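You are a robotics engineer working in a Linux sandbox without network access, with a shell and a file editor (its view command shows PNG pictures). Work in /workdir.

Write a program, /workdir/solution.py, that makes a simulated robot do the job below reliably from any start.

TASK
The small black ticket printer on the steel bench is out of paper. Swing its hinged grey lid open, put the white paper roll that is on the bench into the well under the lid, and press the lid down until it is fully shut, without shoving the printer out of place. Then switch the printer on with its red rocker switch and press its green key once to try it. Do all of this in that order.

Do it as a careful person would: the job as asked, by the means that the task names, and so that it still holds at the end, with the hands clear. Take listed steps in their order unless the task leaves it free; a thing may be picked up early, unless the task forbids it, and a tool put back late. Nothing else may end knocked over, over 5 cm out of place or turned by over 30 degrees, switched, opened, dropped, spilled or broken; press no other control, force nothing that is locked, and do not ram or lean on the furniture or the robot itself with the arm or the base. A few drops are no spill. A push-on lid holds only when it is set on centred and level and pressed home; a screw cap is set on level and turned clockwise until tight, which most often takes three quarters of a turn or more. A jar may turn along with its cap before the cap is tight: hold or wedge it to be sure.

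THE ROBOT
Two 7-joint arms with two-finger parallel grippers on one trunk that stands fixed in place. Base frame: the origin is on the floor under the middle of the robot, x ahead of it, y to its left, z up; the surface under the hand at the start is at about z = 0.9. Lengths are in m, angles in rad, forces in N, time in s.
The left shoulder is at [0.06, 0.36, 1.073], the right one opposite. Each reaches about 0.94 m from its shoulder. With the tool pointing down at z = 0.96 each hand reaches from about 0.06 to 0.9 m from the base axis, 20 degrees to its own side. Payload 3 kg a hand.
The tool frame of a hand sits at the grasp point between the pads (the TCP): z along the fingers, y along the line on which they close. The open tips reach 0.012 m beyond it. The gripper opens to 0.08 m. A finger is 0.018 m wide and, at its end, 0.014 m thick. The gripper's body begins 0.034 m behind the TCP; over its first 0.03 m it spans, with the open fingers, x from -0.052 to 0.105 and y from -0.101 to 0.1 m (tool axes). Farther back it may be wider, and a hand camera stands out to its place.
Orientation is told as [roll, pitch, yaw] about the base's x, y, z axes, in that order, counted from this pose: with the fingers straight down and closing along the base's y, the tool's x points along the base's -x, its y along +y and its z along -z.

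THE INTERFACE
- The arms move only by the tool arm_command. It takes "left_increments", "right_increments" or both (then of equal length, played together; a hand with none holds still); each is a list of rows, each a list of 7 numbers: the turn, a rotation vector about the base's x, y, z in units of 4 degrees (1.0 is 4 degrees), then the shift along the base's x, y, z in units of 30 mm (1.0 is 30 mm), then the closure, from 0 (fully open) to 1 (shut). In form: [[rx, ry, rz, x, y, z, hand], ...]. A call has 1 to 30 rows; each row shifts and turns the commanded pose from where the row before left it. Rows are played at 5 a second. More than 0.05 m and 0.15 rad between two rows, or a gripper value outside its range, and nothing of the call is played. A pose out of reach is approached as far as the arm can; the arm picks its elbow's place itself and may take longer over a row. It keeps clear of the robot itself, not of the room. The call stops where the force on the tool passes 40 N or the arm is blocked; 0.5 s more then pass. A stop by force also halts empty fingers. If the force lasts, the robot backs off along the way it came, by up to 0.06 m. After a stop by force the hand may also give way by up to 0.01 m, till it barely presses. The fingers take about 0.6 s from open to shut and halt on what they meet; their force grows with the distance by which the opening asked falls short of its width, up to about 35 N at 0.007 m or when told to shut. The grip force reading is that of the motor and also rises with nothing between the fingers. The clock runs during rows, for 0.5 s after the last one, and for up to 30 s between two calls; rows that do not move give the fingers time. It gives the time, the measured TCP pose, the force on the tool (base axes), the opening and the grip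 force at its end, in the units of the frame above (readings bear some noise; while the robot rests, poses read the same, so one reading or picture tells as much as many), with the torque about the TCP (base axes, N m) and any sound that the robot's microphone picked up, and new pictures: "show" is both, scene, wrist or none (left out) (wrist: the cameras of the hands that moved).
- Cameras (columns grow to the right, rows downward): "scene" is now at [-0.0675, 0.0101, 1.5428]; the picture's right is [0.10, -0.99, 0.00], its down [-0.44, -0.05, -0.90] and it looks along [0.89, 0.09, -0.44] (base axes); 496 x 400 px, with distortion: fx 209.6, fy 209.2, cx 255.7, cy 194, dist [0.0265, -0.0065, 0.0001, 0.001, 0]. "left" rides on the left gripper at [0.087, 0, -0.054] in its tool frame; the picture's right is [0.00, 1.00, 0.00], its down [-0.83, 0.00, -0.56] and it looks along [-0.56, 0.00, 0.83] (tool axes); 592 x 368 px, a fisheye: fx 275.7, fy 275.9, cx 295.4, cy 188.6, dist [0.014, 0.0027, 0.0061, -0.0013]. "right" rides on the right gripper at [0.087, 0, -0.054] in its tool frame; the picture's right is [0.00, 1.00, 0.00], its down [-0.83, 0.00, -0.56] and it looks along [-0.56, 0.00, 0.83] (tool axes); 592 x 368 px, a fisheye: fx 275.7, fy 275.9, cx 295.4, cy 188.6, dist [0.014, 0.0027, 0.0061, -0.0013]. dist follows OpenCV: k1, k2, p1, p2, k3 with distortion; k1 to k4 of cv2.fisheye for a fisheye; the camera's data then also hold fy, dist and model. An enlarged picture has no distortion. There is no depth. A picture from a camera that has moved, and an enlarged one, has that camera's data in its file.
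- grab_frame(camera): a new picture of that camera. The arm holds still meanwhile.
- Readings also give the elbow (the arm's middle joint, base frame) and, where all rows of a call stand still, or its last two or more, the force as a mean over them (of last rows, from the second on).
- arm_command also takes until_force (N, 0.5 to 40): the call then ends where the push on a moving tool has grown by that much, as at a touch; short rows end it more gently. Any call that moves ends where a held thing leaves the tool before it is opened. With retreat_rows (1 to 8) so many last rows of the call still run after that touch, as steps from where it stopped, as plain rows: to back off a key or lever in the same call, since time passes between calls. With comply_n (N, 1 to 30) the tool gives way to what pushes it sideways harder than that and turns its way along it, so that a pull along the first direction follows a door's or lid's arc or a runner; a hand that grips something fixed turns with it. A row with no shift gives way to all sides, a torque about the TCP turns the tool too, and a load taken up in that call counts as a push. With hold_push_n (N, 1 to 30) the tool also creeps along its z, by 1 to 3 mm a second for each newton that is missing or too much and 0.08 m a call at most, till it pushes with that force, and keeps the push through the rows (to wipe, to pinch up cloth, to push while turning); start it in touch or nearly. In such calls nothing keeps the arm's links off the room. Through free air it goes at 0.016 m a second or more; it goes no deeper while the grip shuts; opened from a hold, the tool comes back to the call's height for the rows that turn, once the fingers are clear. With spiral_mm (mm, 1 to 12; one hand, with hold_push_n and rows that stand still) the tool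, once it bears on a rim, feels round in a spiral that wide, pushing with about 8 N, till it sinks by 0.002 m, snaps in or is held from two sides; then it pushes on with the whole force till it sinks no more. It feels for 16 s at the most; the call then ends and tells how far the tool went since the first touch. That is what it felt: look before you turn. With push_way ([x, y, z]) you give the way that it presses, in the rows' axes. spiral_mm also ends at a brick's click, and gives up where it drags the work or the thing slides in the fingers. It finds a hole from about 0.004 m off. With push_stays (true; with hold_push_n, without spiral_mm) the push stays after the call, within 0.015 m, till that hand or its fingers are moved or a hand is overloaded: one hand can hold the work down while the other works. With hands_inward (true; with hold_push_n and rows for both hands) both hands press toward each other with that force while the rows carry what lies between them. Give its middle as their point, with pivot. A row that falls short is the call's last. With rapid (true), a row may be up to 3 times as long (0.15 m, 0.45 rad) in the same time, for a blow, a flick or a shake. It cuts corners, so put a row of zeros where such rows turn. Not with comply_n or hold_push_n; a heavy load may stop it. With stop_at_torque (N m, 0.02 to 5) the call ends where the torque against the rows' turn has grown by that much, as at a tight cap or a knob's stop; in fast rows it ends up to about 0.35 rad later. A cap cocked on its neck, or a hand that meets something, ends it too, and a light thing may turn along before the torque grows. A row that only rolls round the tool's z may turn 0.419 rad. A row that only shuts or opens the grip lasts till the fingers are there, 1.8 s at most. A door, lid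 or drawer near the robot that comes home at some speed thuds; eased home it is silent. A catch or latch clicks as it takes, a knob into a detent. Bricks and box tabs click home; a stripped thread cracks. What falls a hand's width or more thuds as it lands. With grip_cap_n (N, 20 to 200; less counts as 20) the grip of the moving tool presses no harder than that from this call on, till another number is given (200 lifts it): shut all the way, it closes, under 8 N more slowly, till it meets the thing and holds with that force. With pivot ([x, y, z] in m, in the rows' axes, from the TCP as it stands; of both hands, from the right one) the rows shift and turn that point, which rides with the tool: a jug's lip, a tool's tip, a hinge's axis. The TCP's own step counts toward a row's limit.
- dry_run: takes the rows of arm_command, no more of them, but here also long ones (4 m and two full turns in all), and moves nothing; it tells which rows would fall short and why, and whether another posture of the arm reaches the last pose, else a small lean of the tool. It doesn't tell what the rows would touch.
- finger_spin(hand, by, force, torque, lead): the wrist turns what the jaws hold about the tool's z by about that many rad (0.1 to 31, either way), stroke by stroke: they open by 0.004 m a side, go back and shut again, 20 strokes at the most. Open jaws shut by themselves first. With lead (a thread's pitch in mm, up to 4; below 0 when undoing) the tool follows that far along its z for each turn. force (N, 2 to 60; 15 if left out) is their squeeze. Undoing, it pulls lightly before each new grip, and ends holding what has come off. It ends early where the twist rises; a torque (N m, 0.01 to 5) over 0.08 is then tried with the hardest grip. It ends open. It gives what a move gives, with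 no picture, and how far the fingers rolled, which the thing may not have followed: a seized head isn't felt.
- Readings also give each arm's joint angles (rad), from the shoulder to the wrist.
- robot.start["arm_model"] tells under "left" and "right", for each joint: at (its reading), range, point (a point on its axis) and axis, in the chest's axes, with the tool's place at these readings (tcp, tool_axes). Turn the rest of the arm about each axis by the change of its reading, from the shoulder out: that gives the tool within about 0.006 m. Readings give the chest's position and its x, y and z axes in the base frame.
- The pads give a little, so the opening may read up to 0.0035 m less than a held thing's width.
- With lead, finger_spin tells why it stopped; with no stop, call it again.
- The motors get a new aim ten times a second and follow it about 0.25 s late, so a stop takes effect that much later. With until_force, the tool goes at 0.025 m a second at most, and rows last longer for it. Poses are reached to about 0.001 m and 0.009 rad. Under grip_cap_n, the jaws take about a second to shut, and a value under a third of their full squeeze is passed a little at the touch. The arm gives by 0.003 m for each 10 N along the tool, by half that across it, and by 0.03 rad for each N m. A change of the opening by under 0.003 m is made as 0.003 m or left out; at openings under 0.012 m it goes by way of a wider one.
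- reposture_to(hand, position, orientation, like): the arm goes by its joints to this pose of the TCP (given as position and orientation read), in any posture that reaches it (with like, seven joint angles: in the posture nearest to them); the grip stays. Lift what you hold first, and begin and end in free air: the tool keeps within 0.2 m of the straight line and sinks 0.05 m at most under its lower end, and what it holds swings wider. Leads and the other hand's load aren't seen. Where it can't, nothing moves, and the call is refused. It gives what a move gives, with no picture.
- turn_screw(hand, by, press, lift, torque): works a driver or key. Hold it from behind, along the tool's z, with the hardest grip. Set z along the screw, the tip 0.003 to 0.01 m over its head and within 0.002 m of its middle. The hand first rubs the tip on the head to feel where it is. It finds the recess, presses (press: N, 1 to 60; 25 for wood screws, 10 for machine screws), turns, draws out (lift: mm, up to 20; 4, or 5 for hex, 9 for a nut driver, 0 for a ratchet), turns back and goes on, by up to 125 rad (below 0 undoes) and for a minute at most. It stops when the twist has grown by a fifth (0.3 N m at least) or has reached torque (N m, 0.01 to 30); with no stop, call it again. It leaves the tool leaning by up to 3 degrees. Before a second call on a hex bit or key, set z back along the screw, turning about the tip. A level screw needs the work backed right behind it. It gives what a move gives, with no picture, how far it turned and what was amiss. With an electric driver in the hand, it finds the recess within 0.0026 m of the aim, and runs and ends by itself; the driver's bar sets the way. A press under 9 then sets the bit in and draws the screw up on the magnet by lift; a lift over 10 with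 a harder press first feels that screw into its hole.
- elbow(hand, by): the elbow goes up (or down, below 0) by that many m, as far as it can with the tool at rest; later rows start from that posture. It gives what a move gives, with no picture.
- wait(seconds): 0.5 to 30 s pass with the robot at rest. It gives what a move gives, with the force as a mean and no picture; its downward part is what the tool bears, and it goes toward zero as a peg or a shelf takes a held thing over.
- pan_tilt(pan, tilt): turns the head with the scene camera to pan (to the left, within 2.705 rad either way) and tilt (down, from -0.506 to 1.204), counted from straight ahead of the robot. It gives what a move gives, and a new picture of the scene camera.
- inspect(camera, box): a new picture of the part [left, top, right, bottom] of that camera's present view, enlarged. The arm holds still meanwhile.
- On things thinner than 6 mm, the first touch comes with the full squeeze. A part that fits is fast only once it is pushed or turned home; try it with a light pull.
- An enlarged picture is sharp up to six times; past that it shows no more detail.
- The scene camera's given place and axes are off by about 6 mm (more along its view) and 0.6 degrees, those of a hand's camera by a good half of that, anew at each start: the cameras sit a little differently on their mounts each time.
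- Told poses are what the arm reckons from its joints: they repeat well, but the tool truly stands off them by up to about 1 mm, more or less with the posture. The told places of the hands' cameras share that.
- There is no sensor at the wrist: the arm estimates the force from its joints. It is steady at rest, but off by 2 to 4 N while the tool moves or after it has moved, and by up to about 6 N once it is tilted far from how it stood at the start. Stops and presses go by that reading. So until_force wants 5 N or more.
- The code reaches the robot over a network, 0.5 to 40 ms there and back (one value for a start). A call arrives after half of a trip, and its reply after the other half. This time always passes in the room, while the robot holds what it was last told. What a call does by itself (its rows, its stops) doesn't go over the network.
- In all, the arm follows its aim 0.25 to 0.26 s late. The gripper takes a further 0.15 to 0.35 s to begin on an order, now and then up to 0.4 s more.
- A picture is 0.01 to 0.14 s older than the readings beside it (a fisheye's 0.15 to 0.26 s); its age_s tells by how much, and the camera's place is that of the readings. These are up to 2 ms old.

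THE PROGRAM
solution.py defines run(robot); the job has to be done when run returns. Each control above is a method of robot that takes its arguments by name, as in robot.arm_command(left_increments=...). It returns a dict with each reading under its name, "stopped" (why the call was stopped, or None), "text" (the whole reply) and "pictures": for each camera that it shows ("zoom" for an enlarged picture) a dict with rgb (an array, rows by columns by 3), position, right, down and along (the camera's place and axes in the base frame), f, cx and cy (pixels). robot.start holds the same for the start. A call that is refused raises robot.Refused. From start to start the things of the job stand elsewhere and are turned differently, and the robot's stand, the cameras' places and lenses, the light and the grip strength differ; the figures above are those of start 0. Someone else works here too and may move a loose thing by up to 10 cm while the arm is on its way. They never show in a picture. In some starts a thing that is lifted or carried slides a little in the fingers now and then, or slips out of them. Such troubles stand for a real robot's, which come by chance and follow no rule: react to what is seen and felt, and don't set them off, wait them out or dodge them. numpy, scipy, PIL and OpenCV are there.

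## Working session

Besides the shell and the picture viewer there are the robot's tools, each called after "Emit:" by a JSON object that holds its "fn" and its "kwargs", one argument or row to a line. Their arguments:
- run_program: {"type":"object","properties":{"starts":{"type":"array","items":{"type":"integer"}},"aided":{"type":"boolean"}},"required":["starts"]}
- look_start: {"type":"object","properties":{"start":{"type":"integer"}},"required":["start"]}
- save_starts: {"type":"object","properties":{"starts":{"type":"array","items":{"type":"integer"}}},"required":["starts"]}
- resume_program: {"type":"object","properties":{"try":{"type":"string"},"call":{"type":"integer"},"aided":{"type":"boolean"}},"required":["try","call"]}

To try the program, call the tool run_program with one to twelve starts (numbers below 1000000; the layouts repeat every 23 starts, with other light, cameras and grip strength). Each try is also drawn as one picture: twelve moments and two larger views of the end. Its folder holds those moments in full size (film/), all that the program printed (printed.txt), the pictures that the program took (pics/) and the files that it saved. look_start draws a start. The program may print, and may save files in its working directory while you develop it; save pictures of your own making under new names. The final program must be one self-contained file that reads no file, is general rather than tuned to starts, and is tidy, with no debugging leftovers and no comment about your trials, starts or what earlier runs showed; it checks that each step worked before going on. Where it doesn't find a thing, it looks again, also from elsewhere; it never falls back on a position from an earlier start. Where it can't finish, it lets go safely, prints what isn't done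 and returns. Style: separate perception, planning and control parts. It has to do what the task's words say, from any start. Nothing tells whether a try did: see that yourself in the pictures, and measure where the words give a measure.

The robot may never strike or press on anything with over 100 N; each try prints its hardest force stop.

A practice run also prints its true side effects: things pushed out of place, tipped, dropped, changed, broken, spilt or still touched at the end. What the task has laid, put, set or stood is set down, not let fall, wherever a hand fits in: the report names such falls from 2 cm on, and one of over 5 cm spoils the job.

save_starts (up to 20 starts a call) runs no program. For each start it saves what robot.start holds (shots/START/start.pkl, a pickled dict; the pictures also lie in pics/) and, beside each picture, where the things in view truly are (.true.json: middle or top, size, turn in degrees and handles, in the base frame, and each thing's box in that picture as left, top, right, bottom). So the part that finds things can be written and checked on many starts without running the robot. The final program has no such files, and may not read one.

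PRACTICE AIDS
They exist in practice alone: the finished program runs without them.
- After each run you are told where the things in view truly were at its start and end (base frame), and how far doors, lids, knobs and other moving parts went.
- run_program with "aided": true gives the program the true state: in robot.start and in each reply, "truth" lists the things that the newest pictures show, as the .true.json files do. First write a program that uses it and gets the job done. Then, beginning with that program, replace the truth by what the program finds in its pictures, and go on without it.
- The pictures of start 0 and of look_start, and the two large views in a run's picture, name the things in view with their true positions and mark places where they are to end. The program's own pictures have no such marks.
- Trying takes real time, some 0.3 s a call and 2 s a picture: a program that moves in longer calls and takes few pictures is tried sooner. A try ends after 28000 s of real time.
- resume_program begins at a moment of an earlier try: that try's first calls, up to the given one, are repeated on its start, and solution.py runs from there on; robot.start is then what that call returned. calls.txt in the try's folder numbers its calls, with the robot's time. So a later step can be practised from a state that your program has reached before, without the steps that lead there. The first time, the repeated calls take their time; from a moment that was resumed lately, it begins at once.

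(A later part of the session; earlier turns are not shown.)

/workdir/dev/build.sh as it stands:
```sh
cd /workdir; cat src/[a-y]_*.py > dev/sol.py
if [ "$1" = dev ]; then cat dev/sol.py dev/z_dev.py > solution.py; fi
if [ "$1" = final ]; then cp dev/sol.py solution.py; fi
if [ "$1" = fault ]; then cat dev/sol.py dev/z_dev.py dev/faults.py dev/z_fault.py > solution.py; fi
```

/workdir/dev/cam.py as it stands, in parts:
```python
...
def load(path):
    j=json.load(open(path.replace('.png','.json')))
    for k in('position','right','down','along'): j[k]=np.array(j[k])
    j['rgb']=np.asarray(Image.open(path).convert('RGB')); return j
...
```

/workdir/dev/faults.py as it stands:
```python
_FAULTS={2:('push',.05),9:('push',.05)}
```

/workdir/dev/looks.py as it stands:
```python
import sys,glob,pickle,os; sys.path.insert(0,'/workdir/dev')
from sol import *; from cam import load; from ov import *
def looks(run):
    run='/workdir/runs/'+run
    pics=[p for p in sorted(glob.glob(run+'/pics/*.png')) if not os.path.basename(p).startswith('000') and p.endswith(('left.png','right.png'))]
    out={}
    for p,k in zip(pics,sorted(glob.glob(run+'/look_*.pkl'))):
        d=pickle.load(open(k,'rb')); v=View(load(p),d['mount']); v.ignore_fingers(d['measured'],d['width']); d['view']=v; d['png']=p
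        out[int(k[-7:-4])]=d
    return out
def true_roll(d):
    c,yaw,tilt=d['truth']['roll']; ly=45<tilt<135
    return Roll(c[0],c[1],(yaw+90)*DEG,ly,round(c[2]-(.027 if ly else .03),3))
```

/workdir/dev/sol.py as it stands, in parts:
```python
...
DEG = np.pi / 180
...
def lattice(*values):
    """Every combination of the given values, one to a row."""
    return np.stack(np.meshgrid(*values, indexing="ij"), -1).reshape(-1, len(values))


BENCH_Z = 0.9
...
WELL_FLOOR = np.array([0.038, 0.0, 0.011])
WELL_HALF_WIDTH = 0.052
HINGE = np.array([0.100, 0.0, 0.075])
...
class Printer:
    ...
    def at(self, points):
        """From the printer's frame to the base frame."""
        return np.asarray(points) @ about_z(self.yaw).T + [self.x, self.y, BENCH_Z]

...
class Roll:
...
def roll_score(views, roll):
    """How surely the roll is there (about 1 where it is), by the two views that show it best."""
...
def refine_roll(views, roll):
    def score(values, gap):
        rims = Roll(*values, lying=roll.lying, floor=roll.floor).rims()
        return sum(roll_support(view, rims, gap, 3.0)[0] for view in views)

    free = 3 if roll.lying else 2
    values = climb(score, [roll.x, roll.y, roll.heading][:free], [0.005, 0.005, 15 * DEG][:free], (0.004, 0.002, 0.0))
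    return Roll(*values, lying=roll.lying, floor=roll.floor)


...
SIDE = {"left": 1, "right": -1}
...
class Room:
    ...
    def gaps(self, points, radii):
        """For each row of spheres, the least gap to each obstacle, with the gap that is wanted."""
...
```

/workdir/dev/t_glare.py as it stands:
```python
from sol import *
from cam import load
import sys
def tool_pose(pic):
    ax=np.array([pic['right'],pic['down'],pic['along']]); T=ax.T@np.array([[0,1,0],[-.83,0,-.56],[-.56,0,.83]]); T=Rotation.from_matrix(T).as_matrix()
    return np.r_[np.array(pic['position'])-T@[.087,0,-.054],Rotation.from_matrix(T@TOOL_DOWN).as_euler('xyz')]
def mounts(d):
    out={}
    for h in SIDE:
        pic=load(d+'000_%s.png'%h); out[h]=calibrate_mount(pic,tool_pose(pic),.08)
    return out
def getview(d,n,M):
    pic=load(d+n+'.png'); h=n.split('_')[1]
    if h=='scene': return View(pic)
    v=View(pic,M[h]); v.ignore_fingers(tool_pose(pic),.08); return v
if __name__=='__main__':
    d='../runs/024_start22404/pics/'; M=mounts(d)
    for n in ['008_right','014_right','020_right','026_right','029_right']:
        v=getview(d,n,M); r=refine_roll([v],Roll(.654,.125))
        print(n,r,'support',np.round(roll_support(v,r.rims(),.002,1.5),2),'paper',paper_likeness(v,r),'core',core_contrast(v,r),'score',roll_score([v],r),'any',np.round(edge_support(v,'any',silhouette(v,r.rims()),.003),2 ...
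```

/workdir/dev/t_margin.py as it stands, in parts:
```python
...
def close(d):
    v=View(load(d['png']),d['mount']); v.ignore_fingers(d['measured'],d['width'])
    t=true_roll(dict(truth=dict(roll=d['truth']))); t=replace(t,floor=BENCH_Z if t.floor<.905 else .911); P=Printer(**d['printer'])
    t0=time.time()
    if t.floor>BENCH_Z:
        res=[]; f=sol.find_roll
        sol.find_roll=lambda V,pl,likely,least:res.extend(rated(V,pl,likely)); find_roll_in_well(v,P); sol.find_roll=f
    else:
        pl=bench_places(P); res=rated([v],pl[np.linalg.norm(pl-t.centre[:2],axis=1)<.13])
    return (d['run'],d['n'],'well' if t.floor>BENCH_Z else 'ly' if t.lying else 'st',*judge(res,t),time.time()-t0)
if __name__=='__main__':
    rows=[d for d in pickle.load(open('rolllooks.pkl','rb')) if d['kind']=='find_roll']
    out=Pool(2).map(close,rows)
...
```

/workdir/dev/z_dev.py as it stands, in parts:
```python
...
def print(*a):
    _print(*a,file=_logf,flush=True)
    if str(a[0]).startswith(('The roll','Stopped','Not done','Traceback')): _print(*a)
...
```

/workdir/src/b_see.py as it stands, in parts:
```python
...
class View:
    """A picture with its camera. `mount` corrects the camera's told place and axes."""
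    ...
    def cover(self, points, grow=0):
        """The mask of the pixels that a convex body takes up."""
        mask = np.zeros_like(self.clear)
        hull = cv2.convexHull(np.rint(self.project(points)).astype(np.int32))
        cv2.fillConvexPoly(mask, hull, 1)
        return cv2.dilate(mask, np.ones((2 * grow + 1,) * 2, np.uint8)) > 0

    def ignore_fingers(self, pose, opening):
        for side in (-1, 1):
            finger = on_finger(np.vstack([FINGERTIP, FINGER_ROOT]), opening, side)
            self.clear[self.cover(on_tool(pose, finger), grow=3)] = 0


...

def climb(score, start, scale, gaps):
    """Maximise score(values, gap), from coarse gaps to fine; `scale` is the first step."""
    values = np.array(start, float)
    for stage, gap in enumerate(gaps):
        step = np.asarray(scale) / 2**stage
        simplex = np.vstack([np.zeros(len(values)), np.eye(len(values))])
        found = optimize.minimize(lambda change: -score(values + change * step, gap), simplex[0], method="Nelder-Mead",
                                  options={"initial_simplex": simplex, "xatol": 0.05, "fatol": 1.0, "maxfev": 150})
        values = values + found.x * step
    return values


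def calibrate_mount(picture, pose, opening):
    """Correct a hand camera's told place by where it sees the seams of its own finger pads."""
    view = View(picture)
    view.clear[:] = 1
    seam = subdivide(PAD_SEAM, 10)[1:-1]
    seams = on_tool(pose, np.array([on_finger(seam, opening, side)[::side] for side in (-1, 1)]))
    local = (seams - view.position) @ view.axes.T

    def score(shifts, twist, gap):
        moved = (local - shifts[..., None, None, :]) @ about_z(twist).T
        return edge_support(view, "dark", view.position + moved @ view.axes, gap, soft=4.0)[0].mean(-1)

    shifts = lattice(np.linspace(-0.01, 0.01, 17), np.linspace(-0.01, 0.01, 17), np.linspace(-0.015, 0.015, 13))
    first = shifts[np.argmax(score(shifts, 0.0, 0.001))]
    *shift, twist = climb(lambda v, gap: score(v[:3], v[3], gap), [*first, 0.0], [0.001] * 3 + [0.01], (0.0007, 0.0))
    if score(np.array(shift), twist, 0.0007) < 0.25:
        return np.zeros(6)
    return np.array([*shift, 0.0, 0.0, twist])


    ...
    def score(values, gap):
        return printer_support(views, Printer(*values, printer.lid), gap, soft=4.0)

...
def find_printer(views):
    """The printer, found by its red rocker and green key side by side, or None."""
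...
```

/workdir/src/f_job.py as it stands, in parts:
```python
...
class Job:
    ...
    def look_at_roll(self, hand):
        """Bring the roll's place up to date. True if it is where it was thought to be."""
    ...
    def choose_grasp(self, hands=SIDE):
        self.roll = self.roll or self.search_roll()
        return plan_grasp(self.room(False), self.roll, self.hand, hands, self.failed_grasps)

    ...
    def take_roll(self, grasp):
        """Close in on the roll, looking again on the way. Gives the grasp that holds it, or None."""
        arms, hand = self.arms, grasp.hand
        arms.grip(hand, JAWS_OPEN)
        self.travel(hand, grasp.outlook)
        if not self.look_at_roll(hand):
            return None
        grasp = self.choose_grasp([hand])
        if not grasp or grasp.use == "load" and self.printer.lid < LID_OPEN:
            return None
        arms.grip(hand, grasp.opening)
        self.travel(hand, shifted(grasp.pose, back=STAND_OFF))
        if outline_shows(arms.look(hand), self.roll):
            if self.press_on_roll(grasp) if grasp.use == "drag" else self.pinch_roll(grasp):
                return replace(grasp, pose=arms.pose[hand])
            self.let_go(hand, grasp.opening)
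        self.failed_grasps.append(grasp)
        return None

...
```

View /workdir/dev/t.png

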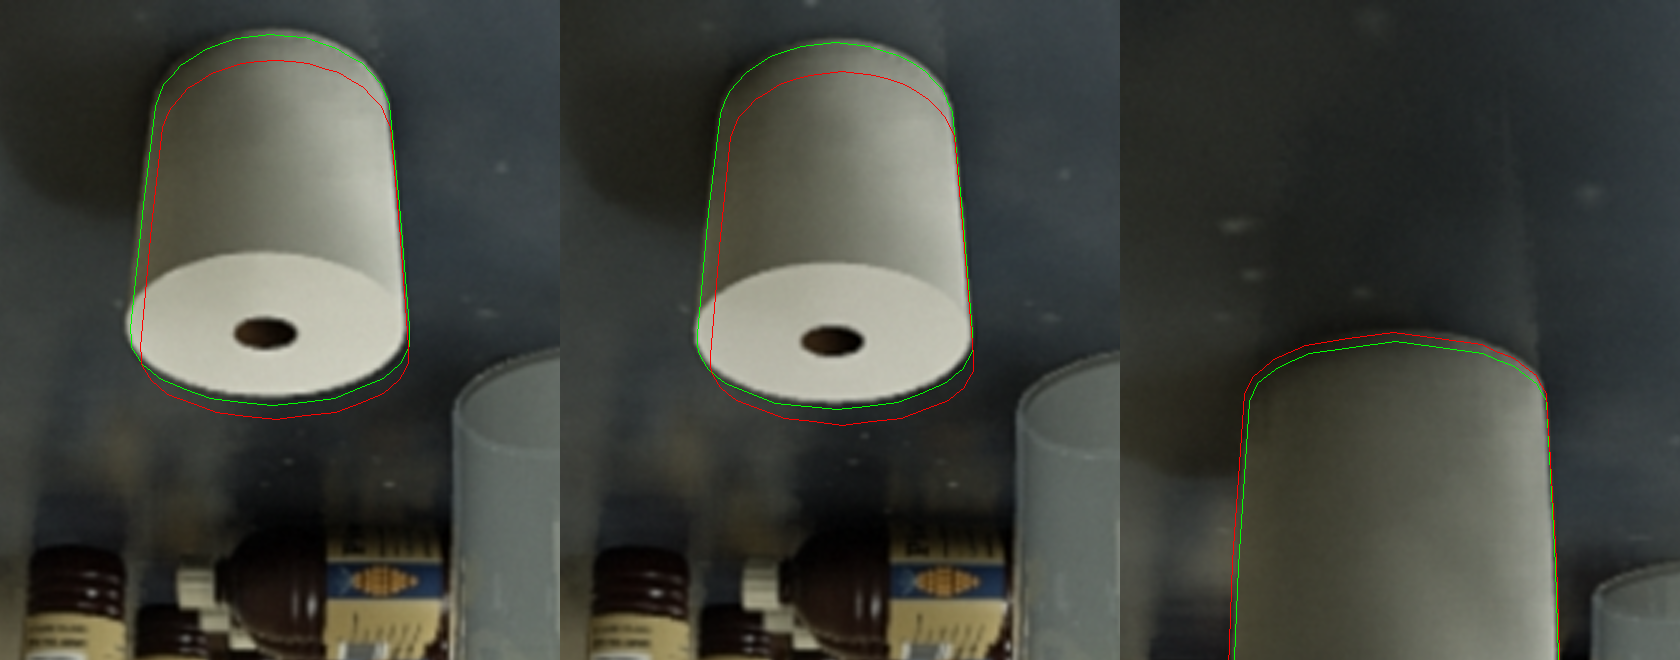

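```bash
cd /workdir/dev && cat > t_capture.py <<'E'
from t_margin import *
from t_glare import mounts,getview
def climb_old(score,start,scale,gaps):
    return _climb(score,start,scale,[(g,) for g in gaps])
def _climb(score,start,scale,stages):
    values=np.array(start,float)
    for stage,gs in enumerate(stages):
        step=np.asarray(scale)/2**stage
        simplex=np.vstack([np.zeros(len(values)),np.eye(len(values))])
        found=optimize.minimize(lambda c:-sum(score(values+c*step,g) for g in gs),simplex[0],method='Nelder-Mead',options={"initial_simplex":simplex,"xatol":.05,"fatol":1.,"maxfev":150})
        values=values+found.x*step
    return values
V={'old':climb_old,
   'rest':lambda sc,st,s,g:_climb(sc,st,s,[g[i:] for i in range(len(g))]),
   'two':lambda sc,st,s,g:_climb(sc,st,s,[g,g[1:]]),
   'wide':lambda sc,st,s,g:_climb(sc,st,s,[(.008,.004,.002),(.002,.001,0.)]),
   'wide3':lambda sc,st,s,g:_climb(sc,st,s,[(.008,.004,.002,0.),(.004,.002,0.),(0.,)]),
}
def one(d):
    if isinstance(d,str):
        D='../runs/024_start22404/pics/'; v=getview(D,d,mounts(D)); t=Roll(.654,.125); kind='st'; name=d
    else:
        v=View(load(d['png']),d['mount']); v.ignore_fingers(d['measured'],d['width'])
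        t=true_roll(dict(truth=dict(roll=d['truth']))); t=replace(t,floor=BENCH_Z if t.floor<.905 else .911); name=d['run']+' %d'%d['n']
        kind='well' if t.floor>BENCH_Z else 'ly' if t.lying else 'st'
        if kind=='well':
            P=Printer(**d['printer']); corners=lattice((-1,1),(-1,1),(0,))*(WELL_HALF_WIDTH-.002)
            v.clear=v.clear*v.cover(P.at(corners+[WELL_FLOOR[0],0.,HINGE[2]]))
    rng=np.random.default_rng(1); seeds=[t]+[replace(t,x=t.x+rng.normal()*.005,y=t.y+rng.normal()*.005,heading=t.heading+rng.normal()*.1) for _ in range(5)]
    res={}
    for k,f in V.items():
        sol.climb=f; t0=time.time(); rs=[sol.refine_roll([v],s) for s in seeds]; dt=(time.time()-t0)/len(seeds)
        res[k]=np.array([[np.linalg.norm(r.centre-t.centre),roll_score([v],r),dt] for r in rs])
    return name,kind,res
if __name__=='__main__':
    rows=[d for d in pickle.load(open('rolllooks.pkl','rb')) if d['kind']=='find_roll']+['008_right','014_right','020_right','026_right']
    out=Pool(2).map(one,rows); pickle.dump(out,open('cap.pkl','wb'))
    for kind in('st','ly','well'):
        for k in V:
            a=np.vstack([o[2][k] for o in out if o[1]==kind]); lim=.55 if kind=='well' else .75
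            print(kind,k,len(a),'err mm',(np.percentile(a[:,0],[50,90,99,100])*1000).round(1),'rejected',(a[:,1]<lim).sum(),'t %.3f'%a[:,2].mean())
    for o in out[-4:]: print(o[0],{k:o[2][k][:,1].round(2).tolist() for k in V})
E
nproc; time python t_capture.py
```

```text
2
st old 192 err mm [2.  4.7 8.5 8.5] rejected 17 t 0.018
st rest 192 err mm [2.  3.6 4.7 4.7] rejected 0 t 0.030
st two 192 err mm [1.9 3.6 4.6 4.7] rejected 0 t 0.026
st wide 192 err mm [1.9 3.6 4.7 4.7] rejected 0 t 0.031
st wide3 192 err mm [2.  3.6 4.7 4.7] rejected 0 t 0.040
ly old 312 err mm [1.3 2.5 4.1 8.5] rejected 2 t 0.031
ly rest 312 err mm [1.3 2.5 4.1 8.5] rejected 4 t 0.056
ly two 312 err mm [1.4 2.4 4.2 8.7] rejected 4 t 0.047
ly wide 312 err mm [1.4 2.5 4.2 4.2] rejected 0 t 0.053
ly wide3 312 err mm [1.3 2.5 4.1 4.2] rejected 0 t 0.072
well old 150 err mm [1.4 2.3 3.  5. ] rejected 0 t 0.036
well rest 150 err mm [ 1.4  2.2  2.6 11.9] rejected 1 t 0.060
well two 150 err mm [ 1.4  2.2  3.1 11.9] rejected 0 t 0.049
well wide 150 err mm [1.4 2.2 3.  3.9] rejected 0 t 0.062
well wide3 150 err mm [1.4 2.3 2.4 2.4] rejected 0 t 0.079
008_right {'old': [0.45, 0.45, 0.45, 0.45, 0.45, 0.45], 'rest': [1.03, 1.03, 1.03, 1.03, 1.03, 1.03], 'two': [1.03, 1.04, 1.03, 1.03, 1.03, 1.03], 'wide': [1.03, 1.03, 1.03, 1.03, 1.03, 1.03], 'wide3': [1.03, 1.03, 1.03, 1.03, 1.03, 1.03]}
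014_right {'old': [0.46, 0.46, 0.46, 0.46, 0.46, 0.46], 'rest': [1.02, 1.02, 1.02, 1.02, 1.02, 1.02], 'two': [1.02, 1.02, 1.02, 1.02, 1.02, 1.02], 'wide': [1.02, 1.02, 1.02, 1.02, 1.02, 1.02], 'wide3': [1.02, 1.02, 1.02, 1.02, 1.02, 1.02]}
020_right {'old': [0.46, 0.46, 1.01, 0.46, 0.46, 1.01], 'rest': [1.01, 1.01, 1.01, 1.01, 1.01, 1.01], 'two': [1.01, 1.01, 1.01, 1.01, 1.01, 1.01], 'wide': [1.01, 1.02, 1.02, 1.02, 1.01, 1.02], 'wide3': [1.01, 1.01, 1.01, 1.01, 1.01, 1.01]}
026_right {'old': [0.45, 1.02, 1.02, 1.02, 1.02, 1.02], 'rest': [1.02, 1.02, 1.02, 1.02, 1.02, 1.02], 'two': [1.02, 1.02, 1.02, 1.02, 1.02, 1.02], 'wide': [1.02, 1.02, 1.02, 1.02, 1.02, 1.02], 'wide3': [1.02, 1.02, 1.02, 1.02, 1.02, 1.02]}
real	1m22.794s
user	2m39.382s
sys	0m0.459s
```

```bash
cd /workdir && cp dev/sol.py dev/sol_prev.py && python - <<'E'
import sys; sys.path.insert(0,'dev')
p='src/b_see.py'
s=open(p).read()
old=s[s.index("def climb("):s.index("def calibrate_mount(")]
new='''def climb(score, start, scale, gaps):
    """Maximise score(values, gap), summed over the gaps; `scale` is the first step.
    Stage by stage the widest gap is left out and the step is halved."""
    def loss(change):
        return -sum(score(values + change * step, gap) for gap in gaps[stage:])

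    values = np.array(start, float)
    simplex = np.vstack([np.zeros(len(values)), np.eye(len(values))])
    options = {"initial_simplex": simplex, "xatol": 0.05, "fatol": 1.0, "maxfev": 150}
    for stage in range(len(gaps)):
        step = np.asarray(scale) / 2**stage
        values = values + step * optimize.minimize(loss, simplex[0], method="Nelder-Mead", options=options).x
    return values


'''
s=s.replace(old,new); open(p,'w').write(s)
import glob
for p in glob.glob('src/*.py'):
    s=open(p).read()
    o='''    values = climb(score, [roll.x, roll.y, roll.heading][:free], [0.005, 0.005, 15 * DEG][:free], (0.004, 0.002, 0.0))
    return Roll(*values, lying=roll.lying, floor=roll.floor)'''
    if o in s:
        s=s.replace(o,'''    start, scale = [roll.x, roll.y, roll.heading][:free], [0.005, 0.005, 15 * DEG][:free]
    return Roll(*climb(score, start, scale, (0.008, 0.004, 0.002, 0.0)), lying=roll.lying, floor=roll.floor)''')
        open(p,'w').write(s); print('edited',p)
E
bash dev/build.sh; cd dev; sed -i 's/pl=bench_places(P); res/pl=bench_places(P,Bench(P.x+.222,P.y-.22,P.y+.8,None)); res/' t_margin.py; time python t_margin.py; time python t_survey.py
cat > t_pr2.py <<'E'
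from t_margin import *
import sol_prev
from t_glare import tool_pose
def one(run):
    out=[]; L=looks(run); R='/workdir/runs/'+run
    ms=[]
    for h in SIDE:
        pic=load(R+'/pics/000_%s.png'%h); ms.append(sol.calibrate_mount(pic,tool_pose(pic),.08)-sol_prev.calibrate_mount(pic,tool_pose(pic),.08))
    for n,d in L.items():
        if not d.get('printer') or not d['png'].endswith('right.png'): continue
        P=Printer(**d['printer'])
        if np.linalg.norm(d['measured'][:3]-P.at([-.012,0,.235]))>.03: continue
        a,b=sol.find_printer([d['view']]),sol_prev.find_printer([d['view']])
        if not a or not b: out.append([9,9,9,9] if not a else [0,0,0,0]); print(run,n,a,b); continue
        out.append([a.x-b.x,a.y-b.y,(a.yaw-b.yaw)/DEG,(a.lid-b.lid)/DEG,a.yaw/DEG,b.yaw/DEG])
    return np.array(out),np.array(ms)
if __name__=='__main__':
    o=Pool(2).map(one,[r for r in sorted(os.listdir('/workdir/runs')) if r[:3] in('017','018','019')])
    a=np.vstack([x[0] for x in o if len(x[0])]); m=np.vstack([x[1] for x in o])
    print(len(a),np.percentile(np.abs(a),[50,90,100],axis=0).round(4)); print(np.percentile(np.abs(m),[50,90,100],axis=0).round(4))
E
time python t_pr2.py
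```

```text
edited src/c_roll.py
017_start18 62 well good 0.98 near 0.68 far 0.00 t 1.3
018_start355 7 st good 0.91 near 0.61 far 0.55 t 1.1
017_start9 59 well good 0.99 near 0.69 far 0.00 t 1.2
017_start16 59 well good 0.96 near 0.65 far 0.00 t 1.3
018_start800019 59 well good 0.99 near 0.68 far 0.00 t 1.3
018_start70007 59 well good 0.96 near 0.64 far 0.00 t 1.2
017_start11 61 well good 1.00 near 0.67 far 0.00 t 1.3
017_start5 59 well good 0.95 near 0.62 far 0.00 t 1.2
018_start2048 61 well good 0.96 near 0.63 far 0.00 t 1.2
017_start14 59 well good 1.00 near 0.67 far 0.00 t 1.3
st [[0.91, 0.57, 0.0, 1.06], [1.2, 0.65, 0.23, 1.14], [1.24, 0.78, 0.62, 1.26]]
ly [[0.99, 0.26, 0.0, 0.98], [1.0, 0.44, 0.21, 1.12], [1.25, 0.57, 0.67, 1.29]]
well [[0.95, 0.56, 0.0, 1.17], [0.99, 0.65, 0.0, 1.26], [1.0, 0.69, 0.0, 1.35]]
018_start467 right -0.34 good 1.08 near 0.92 far 0.58 at 0.98 0.25 t 0.3 4.5
018_start203 right -0.38 good 1.13 near 0.96 far 0.54 at 0.76 0.47 t 0.3 5.4
017_start11 right -0.34 good 1.04 near 0.82 far 0.58 at 0.72 0.52 t 0.2 4.9
019_start5167 right -0.33 good 1.16 near 0.93 far 0.54 at 0.73 0.52 t 0.4 4.9
018_start999998 right -0.38 good 1.19 near 0.94 far 0.67 at 0.98 0.19 t 0.3 5.1
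017_start1 right -0.33 good 1.21 near 0.96 far 0.86 at 0.91 0.48 t 0.2 5.0
017_start18 right -0.39 good 1.23 near 0.97 far 0.65 at 0.98 0.19 t 0.4 5.1
018_start5555 right -0.33 good 1.20 near 0.93 far 0.57 at 0.72 0.52 t 0.2 5.0
018_start800019 right -0.60 good 1.23 near 0.72 far 0.55 at 0.71 0.47 t 0.3 6.2
[[1.04, 0.72, 0.39], [1.2, 0.88, 0.57], [1.23, 0.97, 0.86]]
real	1m7.153s
user	2m4.966s
sys	0m0.398s

real	1m34.841s
user	3m3.927s
sys	0m0.935s
Traceback (most recent call last):
  File "/workdir/dev/t_pr2.py", line 19, in <module>
    a=np.vstack([x[0] for x in o if len(x[0])]); m=np.vstack([x[1] for x in o])
ValueError: need at least one array to concatenate

real	0m12.887s
user	0m22.170s
sys	0m3.014s
```

```bash
cd /workdir/dev && python - <<'E'
import re
s=open('t_pr2.py').read()
s=s.replace("""        if not d.get('printer') or not d['png'].endswith('right.png'): continue
        P=Printer(**d['printer'])
""","""        if not d['png'].endswith('right.png'): continue
        m=re.search(r'find_printer Printer\\((\\S+) (\\S+) yaw (\\S+)',open(R+'/log.txt').read()); P=Printer(float(m[1]),float(m[2]),float(m[3])*DEG)
""").replace(">.03",">.04")
open('t_pr2.py','w').write(s)
E
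time python t_pr2.py
```

```text
160 [[0.0000e+00 0.0000e+00 1.1700e-02 0.0000e+00 3.1960e-01 3.2140e-01]
 [1.0000e-04 0.0000e+00 3.1300e-02 0.0000e+00 9.1110e-01 8.9500e-01]
 [3.0000e-04 2.0000e-04 2.5450e-01 0.0000e+00 1.2553e+00 1.2358e+00]]
[[0.     0.     0.     0.     0.     0.0001]
 [0.     0.     0.     0.     0.     0.0003]
 [0.     0.     0.     0.     0.     0.0009]]
real	0m32.378s
user	1m1.854s
sys	0m2.139s
```

```bash
cd /workdir && python - <<'E'
p='src/f_job.py'
s=open(p).read()
o='''        if not self.look_at_roll(hand):
            return None
        grasp = self.choose_grasp([hand])
'''
assert s.count(o)==1
s=s.replace(o,'''        if not self.look_at_roll(hand):
            if not self.roll:
                self.failed_grasps.append(grasp)
            return None
        grasp = self.choose_grasp([hand])
''')
open(p,'w').write(s)
E
bash dev/build.sh final && python -c "import solution; print('ok')" && awk 'length>120' solution.py; diff dev/sol_prev.py solution.py; md5sum solution.py
```

```text
ok
255c255,259
<     """Maximise score(values, gap), from coarse gaps to fine; `scale` is the first step."""
---
>     """Maximise score(values, gap), summed over the gaps; `scale` is the first step.
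>     Stage by stage the widest gap is left out and the step is halved."""
>     def loss(change):
>         return -sum(score(values + change * step, gap) for gap in gaps[stage:])
> 
257c261,263
<     for stage, gap in enumerate(gaps):
---
>     simplex = np.vstack([np.zeros(len(values)), np.eye(len(values))])
>     options = {"initial_simplex": simplex, "xatol": 0.05, "fatol": 1.0, "maxfev": 150}
>     for stage in range(len(gaps)):
259,262c265
<         simplex = np.vstack([np.zeros(len(values)), np.eye(len(values))])
<         found = optimize.minimize(lambda change: -score(values + change * step, gap), simplex[0], method="Nelder-Mead",
<                                   options={"initial_simplex": simplex, "xatol": 0.05, "fatol": 1.0, "maxfev": 150})
<         values = values + found.x * step
---
>         values = values + step * optimize.minimize(loss, simplex[0], method="Nelder-Mead", options=options).x
385,386c388,389
<     values = climb(score, [roll.x, roll.y, roll.heading][:free], [0.005, 0.005, 15 * DEG][:free], (0.004, 0.002, 0.0))
<     return Roll(*values, lying=roll.lying, floor=roll.floor)
---
>     start, scale = [roll.x, roll.y, roll.heading][:free], [0.005, 0.005, 15 * DEG][:free]
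>     return Roll(*climb(score, start, scale, (0.008, 0.004, 0.002, 0.0)), lying=roll.lying, floor=roll.floor)
1182a1186,1187
>             if not self.roll:
>                 self.failed_grasps.append(grasp)
1c682cfb40e2642f91aa3fd83af5fe18  solution.py
```

Emit:
{"fn": "run_program", "kwargs": {
  "starts": [22404,24108,24960,25812,28368,30072,31776,32628,34332,35184,36036,38592],
  "aided": false
}}

```text
start 22404: the program ran to its end; ended at 158 s after 106 calls; force stops 0; side effects: none; picture: runs/025_start22404/film.png
truly, at the start (base frame, m): printer lid middle [0.78, -0.11, 0.979], turned to -0.0 degrees (shut 0.0, open 100.0); ticket paper roll middle [0.654, 0.125, 0.93], turned -17.0 degrees; printer power switch middle [0.684, -0.075, 0.975], turned to 8.0 degrees (shut 8.0, open -8.0); green print key middle [0.684, -0.14, 0.974], slid to -0.0 (shut 0.0, open 0.004); measuring jug middle [0.57, 0.285, 0.972], turned -110.0 degrees; ticket printer middle [0.747, -0.11, 0.937], turned -90.0 degrees; ticket printer plug middle [0.969, -0.26, 1.06], turned -90.0 degrees
truly, at the end (base frame, m): printer lid middle [0.782, -0.11, 0.979], turned to -0.0 degrees (shut 0.0, open 100.0); ticket paper roll middle [0.785, -0.111, 0.938], turned 180.0 degrees; printer power switch middle [0.686, -0.075, 0.975], turned to -8.0 degrees (shut 8.0, open -8.0); green print key middle [0.686, -0.14, 0.974], slid to -0.0 (shut 0.0, open 0.004); measuring jug middle [0.57, 0.285, 0.972], turned -110.0 degrees; pine disinfectant bottle middle [0.695, 0.44, 0.934], turned 74.0 degrees
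truly, parts that move: printer lid turns from 0 (shut) to 100 (open) degrees: -0 at the start, -0 to 97.4 on the way, -0 at the end; printer power switch turns from 8 (shut) to -8 (open) degrees: 8 at the start, -8 to 8 on the way, -8 at the end; green print key slides from 0 (shut) to 4 (open) mm: -0 at the start, -0 to 4 on the way, -0 at the end; price checker switch turns from 8 (shut) to -8 (open) degrees: -8 at the start, -8 to -8 on the way, -8 at the end
The roll is loaded, the lid is shut, the printer is on, and it has printed a ticket.

start 24108: the program ran to its end; ended at 153 s after 106 calls; force stops 0; side effects: none; picture: runs/025_start24108/film.png
truly, at the start (base frame, m): printer lid middle [0.78, -0.16, 0.979], turned to -0.0 degrees (shut 0.0, open 100.0); ticket paper roll middle [0.726, 0.071, 0.93], turned -170.0 degrees; printer power switch middle [0.684, -0.125, 0.975], turned to 8.0 degrees (shut 8.0, open -8.0); green print key middle [0.684, -0.19, 0.974], slid to -0.0 (shut 0.0, open 0.004); measuring jug middle [0.57, 0.235, 0.972], turned -110.0 degrees
truly, at the end (base frame, m): printer lid middle [0.782, -0.16, 0.979], turned to -0.0 degrees (shut 0.0, open 100.0); ticket paper roll middle [0.786, -0.16, 0.938], turned 179.0 degrees; printer power switch middle [0.686, -0.124, 0.975], turned to -8.0 degrees (shut 8.0, open -8.0); green print key middle [0.685, -0.189, 0.974], slid to -0.0 (shut 0.0, open 0.004); measuring jug middle [0.57, 0.235, 0.972], turned -110.0 degrees; pine disinfectant bottle middle [0.695, 0.39, 0.934], turned 74.0 degrees; microfibre cloth middle [0.342, 0.513, 0.903], its own corners [[0.231, 0.628, 0.903], [0.226, 0.41, 0.904], [0.446, 0.403, 0.903], [0.451, 0.621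, 0.904]], 100% lying open; pine disinfectant bottle middle [0.709, 0.461, 0.934], turned -106.0 degrees
truly, parts that move: printer lid turns from 0 (shut) to 100 (open) degrees: -0 at the start, -0 to 98.2 on the way, -0 at the end; printer power switch turns from 8 (shut) to -8 (open) degrees: 8 at the start, -8 to 8 on the way, -8 at the end; green print key slides from 0 (shut) to 4 (open) mm: -0 at the start, -0 to 4 on the way, -0 at the end; price checker switch turns from 8 (shut) to -8 (open) degrees: -8 at the start, -8 to -8 on the way, -8 at the end
The roll is loaded, the lid is shut, the printer is on, and it has printed a ticket.

start 24960: the program ran to its end; ended at 152 s after 106 calls; force stops 0; side effects: none; picture: runs/025_start24960/film.png
truly, at the start (base frame, m): printer lid middle [0.78, -0.16, 0.979], turned to -0.0 degrees (shut 0.0, open 100.0); ticket paper roll middle [0.787, 0.077, 0.93], turned 55.0 degrees; printer power switch middle [0.684, -0.125, 0.975], turned to 8.0 degrees (shut 8.0, open -8.0); green print key middle [0.684, -0.19, 0.974], slid to -0.0 (shut 0.0, open 0.004); measuring jug middle [0.57, 0.235, 0.972], turned -110.0 degrees; ticket printer middle [0.747, -0.16, 0.937], turned -90.0 degrees
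truly, at the end (base frame, m): printer lid middle [0.782, -0.161, 0.979], turned to -0.0 degrees (shut 0.0, open 100.0); ticket paper roll middle [0.787, -0.162, 0.938], turned 0.0 degrees; printer power switch middle [0.686, -0.125, 0.975], turned to -8.0 degrees (shut 8.0, open -8.0); green print key middle [0.685, -0.19, 0.974], slid to -0.0 (shut 0.0, open 0.004); measuring jug middle [0.57, 0.235, 0.972], turned -110.0 degrees; pine disinfectant bottle middle [0.695, 0.39, 0.934], turned 74.0 degrees; microfibre cloth middle [0.342, 0.513, 0.903], its own corners [[0.231, 0.628, 0.903], [0.226, 0.41, 0.904], [0.446, 0.403, 0.903], [0.451, 0.621, 0.904]], 100% lying open; pine disinfectant bottle middle [0.709, 0.461, 0.934], turned -106.0 degrees
truly, parts that move: printer lid turns from 0 (shut) to 100 (open) degrees: -0 at the start, -0 to 98.1 on the way, -0 at the end; printer power switch turns from 8 (shut) to -8 (open) degrees: 8 at the start, -8 to 8 on the way, -8 at the end; green print key slides from 0 (shut) to 4 (open) mm: -0 at the start, -0 to 4 on the way, -0 at the end; price checker switch turns from 8 (shut) to -8 (open) degrees: -8 at the start, -8 to -8 on the way, -8 at the end
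The roll is loaded, the lid is shut, the printer is on, and it has printed a ticket.

start 25812: the program ran to its end; ended at 158 s after 108 calls; force stops 0; side effects: none; picture: runs/025_start25812/film.png
truly, at the start (base frame, m): printer lid middle [0.78, -0.11, 0.979], turned to -0.0 degrees (shut 0.0, open 100.0); ticket paper roll middle [0.882, 0.065, 0.93], turned -31.0 degrees; printer power switch middle [0.684, -0.075, 0.975], turned to 8.0 degrees (shut 8.0, open -8.0); green print key middle [0.684, -0.14, 0.974], slid to -0.0 (shut 0.0, open 0.004); measuring jug middle [0.57, 0.285, 0.972], turned -110.0 degrees; ticket printer middle [0.747, -0.11, 0.937], turned -90.0 degrees
truly, at the end (base frame, m): printer lid middle [0.781, -0.11, 0.979], turned to -0.0 degrees (shut 0.0, open 100.0); ticket paper roll middle [0.785, -0.112, 0.938], turned 0.0 degrees; printer power switch middle [0.685, -0.075, 0.975], turned to -8.0 degrees (shut 8.0, open -8.0); green print key middle [0.684, -0.14, 0.974], slid to -0.0 (shut 0.0, open 0.004); measuring jug middle [0.57, 0.285, 0.972], turned -110.0 degrees; pine disinfectant bottle middle [0.695, 0.44, 0.934], turned 74.0 degrees
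truly, parts that move: printer lid turns from 0 (shut) to 100 (open) degrees: -0 at the start, -0 to 97.9 on the way, -0 at the end; printer power switch turns from 8 (shut) to -8 (open) degrees: 8 at the start, -8 to 8 on the way, -8 at the end; green print key slides from 0 (shut) to 4 (open) mm: -0 at the start, -0 to 4 on the way, -0 at the end; price checker switch turns from 8 (shut) to -8 (open) degrees: -8 at the start, -8 to -8 on the way, -8 at the end
The roll is loaded, the lid is shut, the printer is on, and it has printed a ticket.

start 28368: the program ran to its end; ended at 152 s after 106 calls; force stops 0; side effects: none; picture: runs/025_start28368/film.png
truly, at the start (base frame, m): printer lid middle [0.78, -0.06, 0.979], turned to -0.0 degrees (shut 0.0, open 100.0); ticket paper roll middle [0.648, 0.085, 0.93], turned 109.0 degrees; printer power switch middle [0.684, -0.025, 0.975], turned to 8.0 degrees (shut 8.0, open -8.0); green print key middle [0.684, -0.09, 0.974], slid to -0.0 (shut 0.0, open 0.004); measuring jug middle [0.57, 0.335, 0.972], turned -110.0 degrees; price checker switch middle [0.947, 0.305, 1.12], turned to -8.0 degrees (shut 8.0, open -8.0); ticket printer middle [0.747, -0.06, 0.937], turned -90.0 degrees; cream cap middle [0.882, 0.51, 1.079], turned -116.0 degrees; pine disinfectant bottle middle [0.695, 0.489, 0.934], turned 74.0 degrees; cream cap middle [0.778, 0.466, 0.934], turned 74.0 degrees
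truly, at the end (base frame, m): printer lid middle [0.781, -0.06, 0.979], turned to -0.0 degrees (shut 0.0, open 100.0); ticket paper roll middle [0.789, -0.061, 0.938], turned 0.0 degrees; printer power switch middle [0.685, -0.026, 0.975], turned to -8.0 degrees (shut 8.0, open -8.0); green print key middle [0.685, -0.091, 0.974], slid to -0.0 (shut 0.0, open 0.004); measuring jug middle [0.57, 0.335, 0.972], turned -110.0 degrees; pine disinfectant bottle middle [0.695, 0.489, 0.934], turned 74.0 degrees
truly, parts that move: printer lid turns from 0 (shut) to 100 (open) degrees: -0 at the start, -0 to 97.3 on the way, -0 at the end; printer power switch turns from 8 (shut) to -8 (open) degrees: 8 at the start, -8 to 8 on the way, -8 at the end; green print key slides from 0 (shut) to 4 (open) mm: -0 at the start, -0 to 4 on the way, -0 at the end; price checker switch turns from 8 (shut) to -8 (open) degrees: -8 at the start, -8 to -8 on the way, -8 at the end
The roll is loaded, the lid is shut, the printer is on, and it has printed a ticket.

start 30072: the program ran to its end; ended at 158 s after 108 calls; force stops 0; side effects: none; picture: runs/025_start30072/film.png
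truly, at the start (base frame, m): printer lid middle [0.78, -0.11, 0.979], turned to -0.0 degrees (shut 0.0, open 100.0); ticket paper roll middle [0.858, 0.011, 0.93], turned 42.0 degrees; printer power switch middle [0.684, -0.075, 0.975], turned to 8.0 degrees (shut 8.0, open -8.0); green print key middle [0.684, -0.14, 0.974], slid to -0.0 (shut 0.0, open 0.004); measuring jug middle [0.57, 0.285, 0.972], turned -110.0 degrees
truly, at the end (base frame, m): printer lid middle [0.782, -0.11, 0.979], turned to -0.0 degrees (shut 0.0, open 100.0); ticket paper roll middle [0.789, -0.111, 0.938], turned 180.0 degrees; printer power switch middle [0.686, -0.075, 0.975], turned to -8.0 degrees (shut 8.0, open -8.0); green print key middle [0.686, -0.14, 0.974], slid to -0.0 (shut 0.0, open 0.004); measuring jug middle [0.57, 0.285, 0.972], turned -110.0 degrees; pine disinfectant bottle middle [0.695, 0.44, 0.934], turned 74.0 degrees
truly, parts that move: printer lid turns from 0 (shut) to 100 (open) degrees: -0 at the start, -0 to 96.3 on the way, -0 at the end; printer power switch turns from 8 (shut) to -8 (open) degrees: 8 at the start, -8 to 8 on the way, -8 at the end; green print key slides from 0 (shut) to 4 (open) mm: -0 at the start, -0 to 4 on the way, -0 at the end; price checker switch turns from 8 (shut) to -8 (open) degrees: -8 at the start, -8 to -8 on the way, -8 at the end
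The roll is loaded, the lid is shut, the printer is on, and it has printed a ticket.

start 31776: the program ran to its end; ended at 155 s after 106 calls; force stops 0; side effects: none; picture: runs/025_start31776/film.png
truly, at the start (base frame, m): printer lid middle [0.78, -0.16, 0.979], turned to -0.0 degrees (shut 0.0, open 100.0); ticket paper roll middle [0.59, -0.096, 0.93], turned -167.0 degrees; printer power switch middle [0.684, -0.125, 0.975], turned to 8.0 degrees (shut 8.0, open -8.0); green print key middle [0.684, -0.19, 0.974], slid to -0.0 (shut 0.0, open 0.004); measuring jug middle [0.57, 0.235, 0.972], turned -110.0 degrees; price checker switch middle [0.947, 0.205, 1.12], turned to -8.0 degrees (shut 8.0, open -8.0); pine disinfectant bottle middle [0.695, 0.389, 0.934], turned 74.0 degrees
truly, at the end (base frame, m): printer lid middle [0.783, -0.163, 0.979], turned to -0.0 degrees (shut 0.0, open 100.0); ticket paper roll middle [0.787, -0.162, 0.938], turned 178.0 degrees; printer power switch middle [0.687, -0.125, 0.975], turned to -8.0 degrees (shut 8.0, open -8.0); green print key middle [0.685, -0.19, 0.974], slid to -0.0 (shut 0.0, open 0.004); measuring jug middle [0.57, 0.235, 0.972], turned -110.0 degrees; pine disinfectant bottle middle [0.695, 0.389, 0.934], turned 74.0 degrees; microfibre cloth middle [0.342, 0.513, 0.903], its own corners [[0.232, 0.627, 0.903], [0.226, 0.41, 0.904], [0.446, 0.403, 0.903], [0.451, 0.621, 0.904]], 100% lying open; pine disinfectant bottle middle [0.709, 0.461, 0.934], turned -106.0 degrees
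truly, parts that move: printer lid turns from 0 (shut) to 100 (open) degrees: -0 at the start, -0 to 97.4 on the way, -0 at the end; printer power switch turns from 8 (shut) to -8 (open) degrees: 8 at the start, -8 to 8 on the way, -8 at the end; green print key slides from 0 (shut) to 4 (open) mm: -0 at the start, -0 to 4 on the way, -0 at the end; price checker switch turns from 8 (shut) to -8 (open) degrees: -8 at the start, -8 to -8 on the way, -8 at the end
The roll is loaded, the lid is shut, the printer is on, and it has printed a ticket.

start 32628: the program ran to its end; ended at 152 s after 106 calls; force stops 0; side effects: none; picture: runs/025_start32628/film.png
truly, at the start (base frame, m): printer lid middle [0.78, -0.06, 0.979], turned to -0.0 degrees (shut 0.0, open 100.0); ticket paper roll middle [0.581, 0.018, 0.93], turned 19.0 degrees; printer power switch middle [0.684, -0.025, 0.975], turned to 8.0 degrees (shut 8.0, open -8.0); green print key middle [0.684, -0.09, 0.974], slid to -0.0 (shut 0.0, open 0.004); ticket printer plug middle [0.969, -0.21, 1.06], turned -90.0 degrees; measuring jug middle [0.57, 0.335, 0.972], turned -110.0 degrees; ticket printer middle [0.747, -0.06, 0.937], turned -90.0 degrees; ticket printer cord middle [0.916, -0.167, 0.945]
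truly, at the end (base frame, m): printer lid middle [0.781, -0.061, 0.979], turned to -0.0 degrees (shut 0.0, open 100.0); ticket paper roll middle [0.79, -0.063, 0.938], turned -1.0 degrees; printer power switch middle [0.685, -0.025, 0.975], turned to -8.0 degrees (shut 8.0, open -8.0); green print key middle [0.684, -0.09, 0.974], slid to -0.0 (shut 0.0, open 0.004); measuring jug middle [0.57, 0.335, 0.972], turned -110.0 degrees; pine disinfectant bottle middle [0.695, 0.489, 0.934], turned 74.0 degrees
truly, parts that move: printer lid turns from 0 (shut) to 100 (open) degrees: -0 at the start, -0 to 96.7 on the way, -0 at the end; printer power switch turns from 8 (shut) to -8 (open) degrees: 8 at the start, -8 to 8 on the way, -8 at the end; green print key slides from 0 (shut) to 4 (open) mm: -0 at the start, -0 to 4 on the way, -0 at the end; price checker switch turns from 8 (shut) to -8 (open) degrees: -8 at the start, -8 to -8 on the way, -8 at the end
The roll is loaded, the lid is shut, the printer is on, and it has printed a ticket.

start 34332: the program ran to its end; ended at 153 s after 106 calls; force stops 0; side effects: none; picture: runs/025_start34332/film.png
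truly, at the start (base frame, m): printer lid middle [0.78, -0.11, 0.979], turned to -0.0 degrees (shut 0.0, open 100.0); ticket paper roll middle [0.654, 0.09, 0.93], turned 102.0 degrees; printer power switch middle [0.684, -0.075, 0.975], turned to 8.0 degrees (shut 8.0, open -8.0); green print key middle [0.684, -0.14, 0.974], slid to -0.0 (shut 0.0, open 0.004); measuring jug middle [0.57, 0.285, 0.972], turned -110.0 degrees; ticket printer middle [0.747, -0.11, 0.937], turned -90.0 degrees
truly, at the end (base frame, m): printer lid middle [0.782, -0.111, 0.979], turned to -0.0 degrees (shut 0.0, open 100.0); ticket paper roll middle [0.787, -0.112, 0.938], turned -1.0 degrees; printer power switch middle [0.686, -0.075, 0.975], turned to -8.0 degrees (shut 8.0, open -8.0); green print key middle [0.685, -0.14, 0.974], slid to -0.0 (shut 0.0, open 0.004); measuring jug middle [0.57, 0.285, 0.972], turned -110.0 degrees; pine disinfectant bottle middle [0.695, 0.44, 0.934], turned 74.0 degrees
truly, parts that move: printer lid turns from 0 (shut) to 100 (open) degrees: -0 at the start, -0 to 98.1 on the way, -0 at the end; printer power switch turns from 8 (shut) to -8 (open) degrees: 8 at the start, -8 to 8 on the way, -8 at the end; green print key slides from 0 (shut) to 4 (open) mm: -0 at the start, -0 to 4 on the way, -0 at the end; price checker switch turns from 8 (shut) to -8 (open) degrees: -8 at the start, -8 to -8 on the way, -8 at the end
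The roll is loaded, the lid is shut, the printer is on, and it has printed a ticket.

start 35184: the program ran to its end; ended at 152 s after 106 calls; force stops 0; side effects: none; picture: runs/025_start35184/film.png
truly, at the start (base frame, m): printer lid middle [0.78, -0.11, 0.979], turned to -0.0 degrees (shut 0.0, open 100.0); ticket paper roll middle [0.541, 0.073, 0.93], turned -156.0 degrees; printer power switch middle [0.684, -0.075, 0.975], turned to 8.0 degrees (shut 8.0, open -8.0); green print key middle [0.684, -0.14, 0.974], slid to -0.0 (shut 0.0, open 0.004); measuring jug middle [0.57, 0.285, 0.972], turned -110.0 degrees; price checker switch middle [0.947, 0.255, 1.12], turned to -8.0 degrees (shut 8.0, open -8.0); ticket printer middle [0.747, -0.11, 0.937], turned -90.0 degrees
truly, at the end (base frame, m): printer lid middle [0.781, -0.111, 0.979], turned to -0.0 degrees (shut 0.0, open 100.0); ticket paper roll middle [0.786, -0.111, 0.938], turned 179.0 degrees; printer power switch middle [0.685, -0.075, 0.975], turned to -8.0 degrees (shut 8.0, open -8.0); green print key middle [0.685, -0.14, 0.974], slid to -0.0 (shut 0.0, open 0.004); measuring jug middle [0.57, 0.285, 0.972], turned -110.0 degrees; pine disinfectant bottle middle [0.695, 0.44, 0.934], turned 74.0 degrees
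truly, parts that move: printer lid turns from 0 (shut) to 100 (open) degrees: -0 at the start, -0 to 96.2 on the way, -0 at the end; printer power switch turns from 8 (shut) to -8 (open) degrees: 8 at the start, -8 to 8 on the way, -8 at the end; green print key slides from 0 (shut) to 4 (open) mm: -0 at the start, -0 to 4 on the way, -0 at the end; price checker switch turns from 8 (shut) to -8 (open) degrees: -8 at the start, -8 to -8 on the way, -8 at the end
The roll is loaded, the lid is shut, the printer is on, and it has printed a ticket.

start 36036: the program ran to its end; ended at 153 s after 106 calls; force stops 0; side effects: none; picture: runs/025_start36036/film.png
truly, at the start (base frame, m): printer lid middle [0.78, -0.16, 0.979], turned to -0.0 degrees (shut 0.0, open 100.0); ticket paper roll middle [0.703, 0.048, 0.93], turned 167.0 degrees; printer roll well top [0.785, -0.16, 0.911], turned -90.0 degrees; printer power switch middle [0.684, -0.125, 0.975], turned to 8.0 degrees (shut 8.0, open -8.0); green print key middle [0.684, -0.19, 0.974], slid to -0.0 (shut 0.0, open 0.004); measuring jug middle [0.57, 0.235, 0.972], turned -110.0 degrees; ticket printer middle [0.747, -0.16, 0.937], turned -90.0 degrees
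truly, at the end (base frame, m): printer lid middle [0.782, -0.16, 0.979], turned to -0.0 degrees (shut 0.0, open 100.0); ticket paper roll middle [0.788, -0.159, 0.938], turned -1.0 degrees; printer power switch middle [0.686, -0.124, 0.975], turned to -8.0 degrees (shut 8.0, open -8.0); green print key middle [0.685, -0.189, 0.974], slid to -0.0 (shut 0.0, open 0.004); measuring jug middle [0.57, 0.235, 0.972], turned -110.0 degrees; pine disinfectant bottle middle [0.695, 0.389, 0.934], turned 74.0 degrees; microfibre cloth middle [0.342, 0.513, 0.903], its own corners [[0.232, 0.627, 0.903], [0.226, 0.41, 0.904], [0.446, 0.403, 0.903], [0.451, 0.621, 0.904]], 100% lying open; pine disinfectant bottle middle [0.709, 0.461, 0.934], turned -106.0 degrees
truly, parts that move: printer lid turns from 0 (shut) to 100 (open) degrees: -0 at the start, -0 to 96.3 on the way, -0 at the end; printer power switch turns from 8 (shut) to -8 (open) degrees: 8 at the start, -8 to 8 on the way, -8 at the end; green print key slides from 0 (shut) to 4 (open) mm: -0 at the start, -0 to 4 on the way, -0 at the end; price checker switch turns from 8 (shut) to -8 (open) degrees: -8 at the start, -8 to -8 on the way, -8 at the end
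The roll is loaded, the lid is shut, the printer is on, and it has printed a ticket.

start 38592: the program ran to its end; ended at 153 s after 106 calls; force stops 0; side effects: none; picture: runs/025_start38592/film.png
truly, at the start (base frame, m): printer lid middle [0.78, -0.11, 0.979], turned to -0.0 degrees (shut 0.0, open 100.0); ticket paper roll middle [0.728, 0.104, 0.93], turned 164.0 degrees; printer power switch middle [0.684, -0.075, 0.975], turned to 8.0 degrees (shut 8.0, open -8.0); green print key middle [0.684, -0.14, 0.974], slid to -0.0 (shut 0.0, open 0.004); measuring jug middle [0.57, 0.285, 0.972], turned -110.0 degrees
truly, at the end (base frame, m): printer lid middle [0.782, -0.112, 0.979], turned to -0.0 degrees (shut 0.0, open 100.0); ticket paper roll middle [0.791, -0.114, 0.938], turned -1.0 degrees; printer power switch middle [0.686, -0.076, 0.975], turned to -8.0 degrees (shut 8.0, open -8.0); green print key middle [0.685, -0.141, 0.974], slid to -0.0 (shut 0.0, open 0.004); measuring jug middle [0.57, 0.285, 0.972], turned -110.0 degrees; pine disinfectant bottle middle [0.695, 0.439, 0.934], turned 74.0 degrees
truly, parts that move: printer lid turns from 0 (shut) to 100 (open) degrees: -0 at the start, -0 to 97.2 on the way, -0 at the end; printer power switch turns from 8 (shut) to -8 (open) degrees: 8 at the start, -8 to 8 on the way, -8 at the end; green print key slides from 0 (shut) to 4 (open) mm: -0 at the start, -0 to 4 on the way, -0 at the end; price checker switch turns from 8 (shut) to -8 (open) degrees: -8 at the start, -8 to -8 on the way, -8 at the end
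The roll is loaded, the lid is shut, the printer is on, and it has printed a ticket.
```

```bash
python3 -c "
print([23*(11000+i*1291)+L for i,L in enumerate((7,19,8,15,22,10,12,20,0,1,3,19))])"
```

```text
[253007, 282712, 312394, 342094, 371794, 401475, 431170, 460871, 490544, 520238, 549933, 579642]
```

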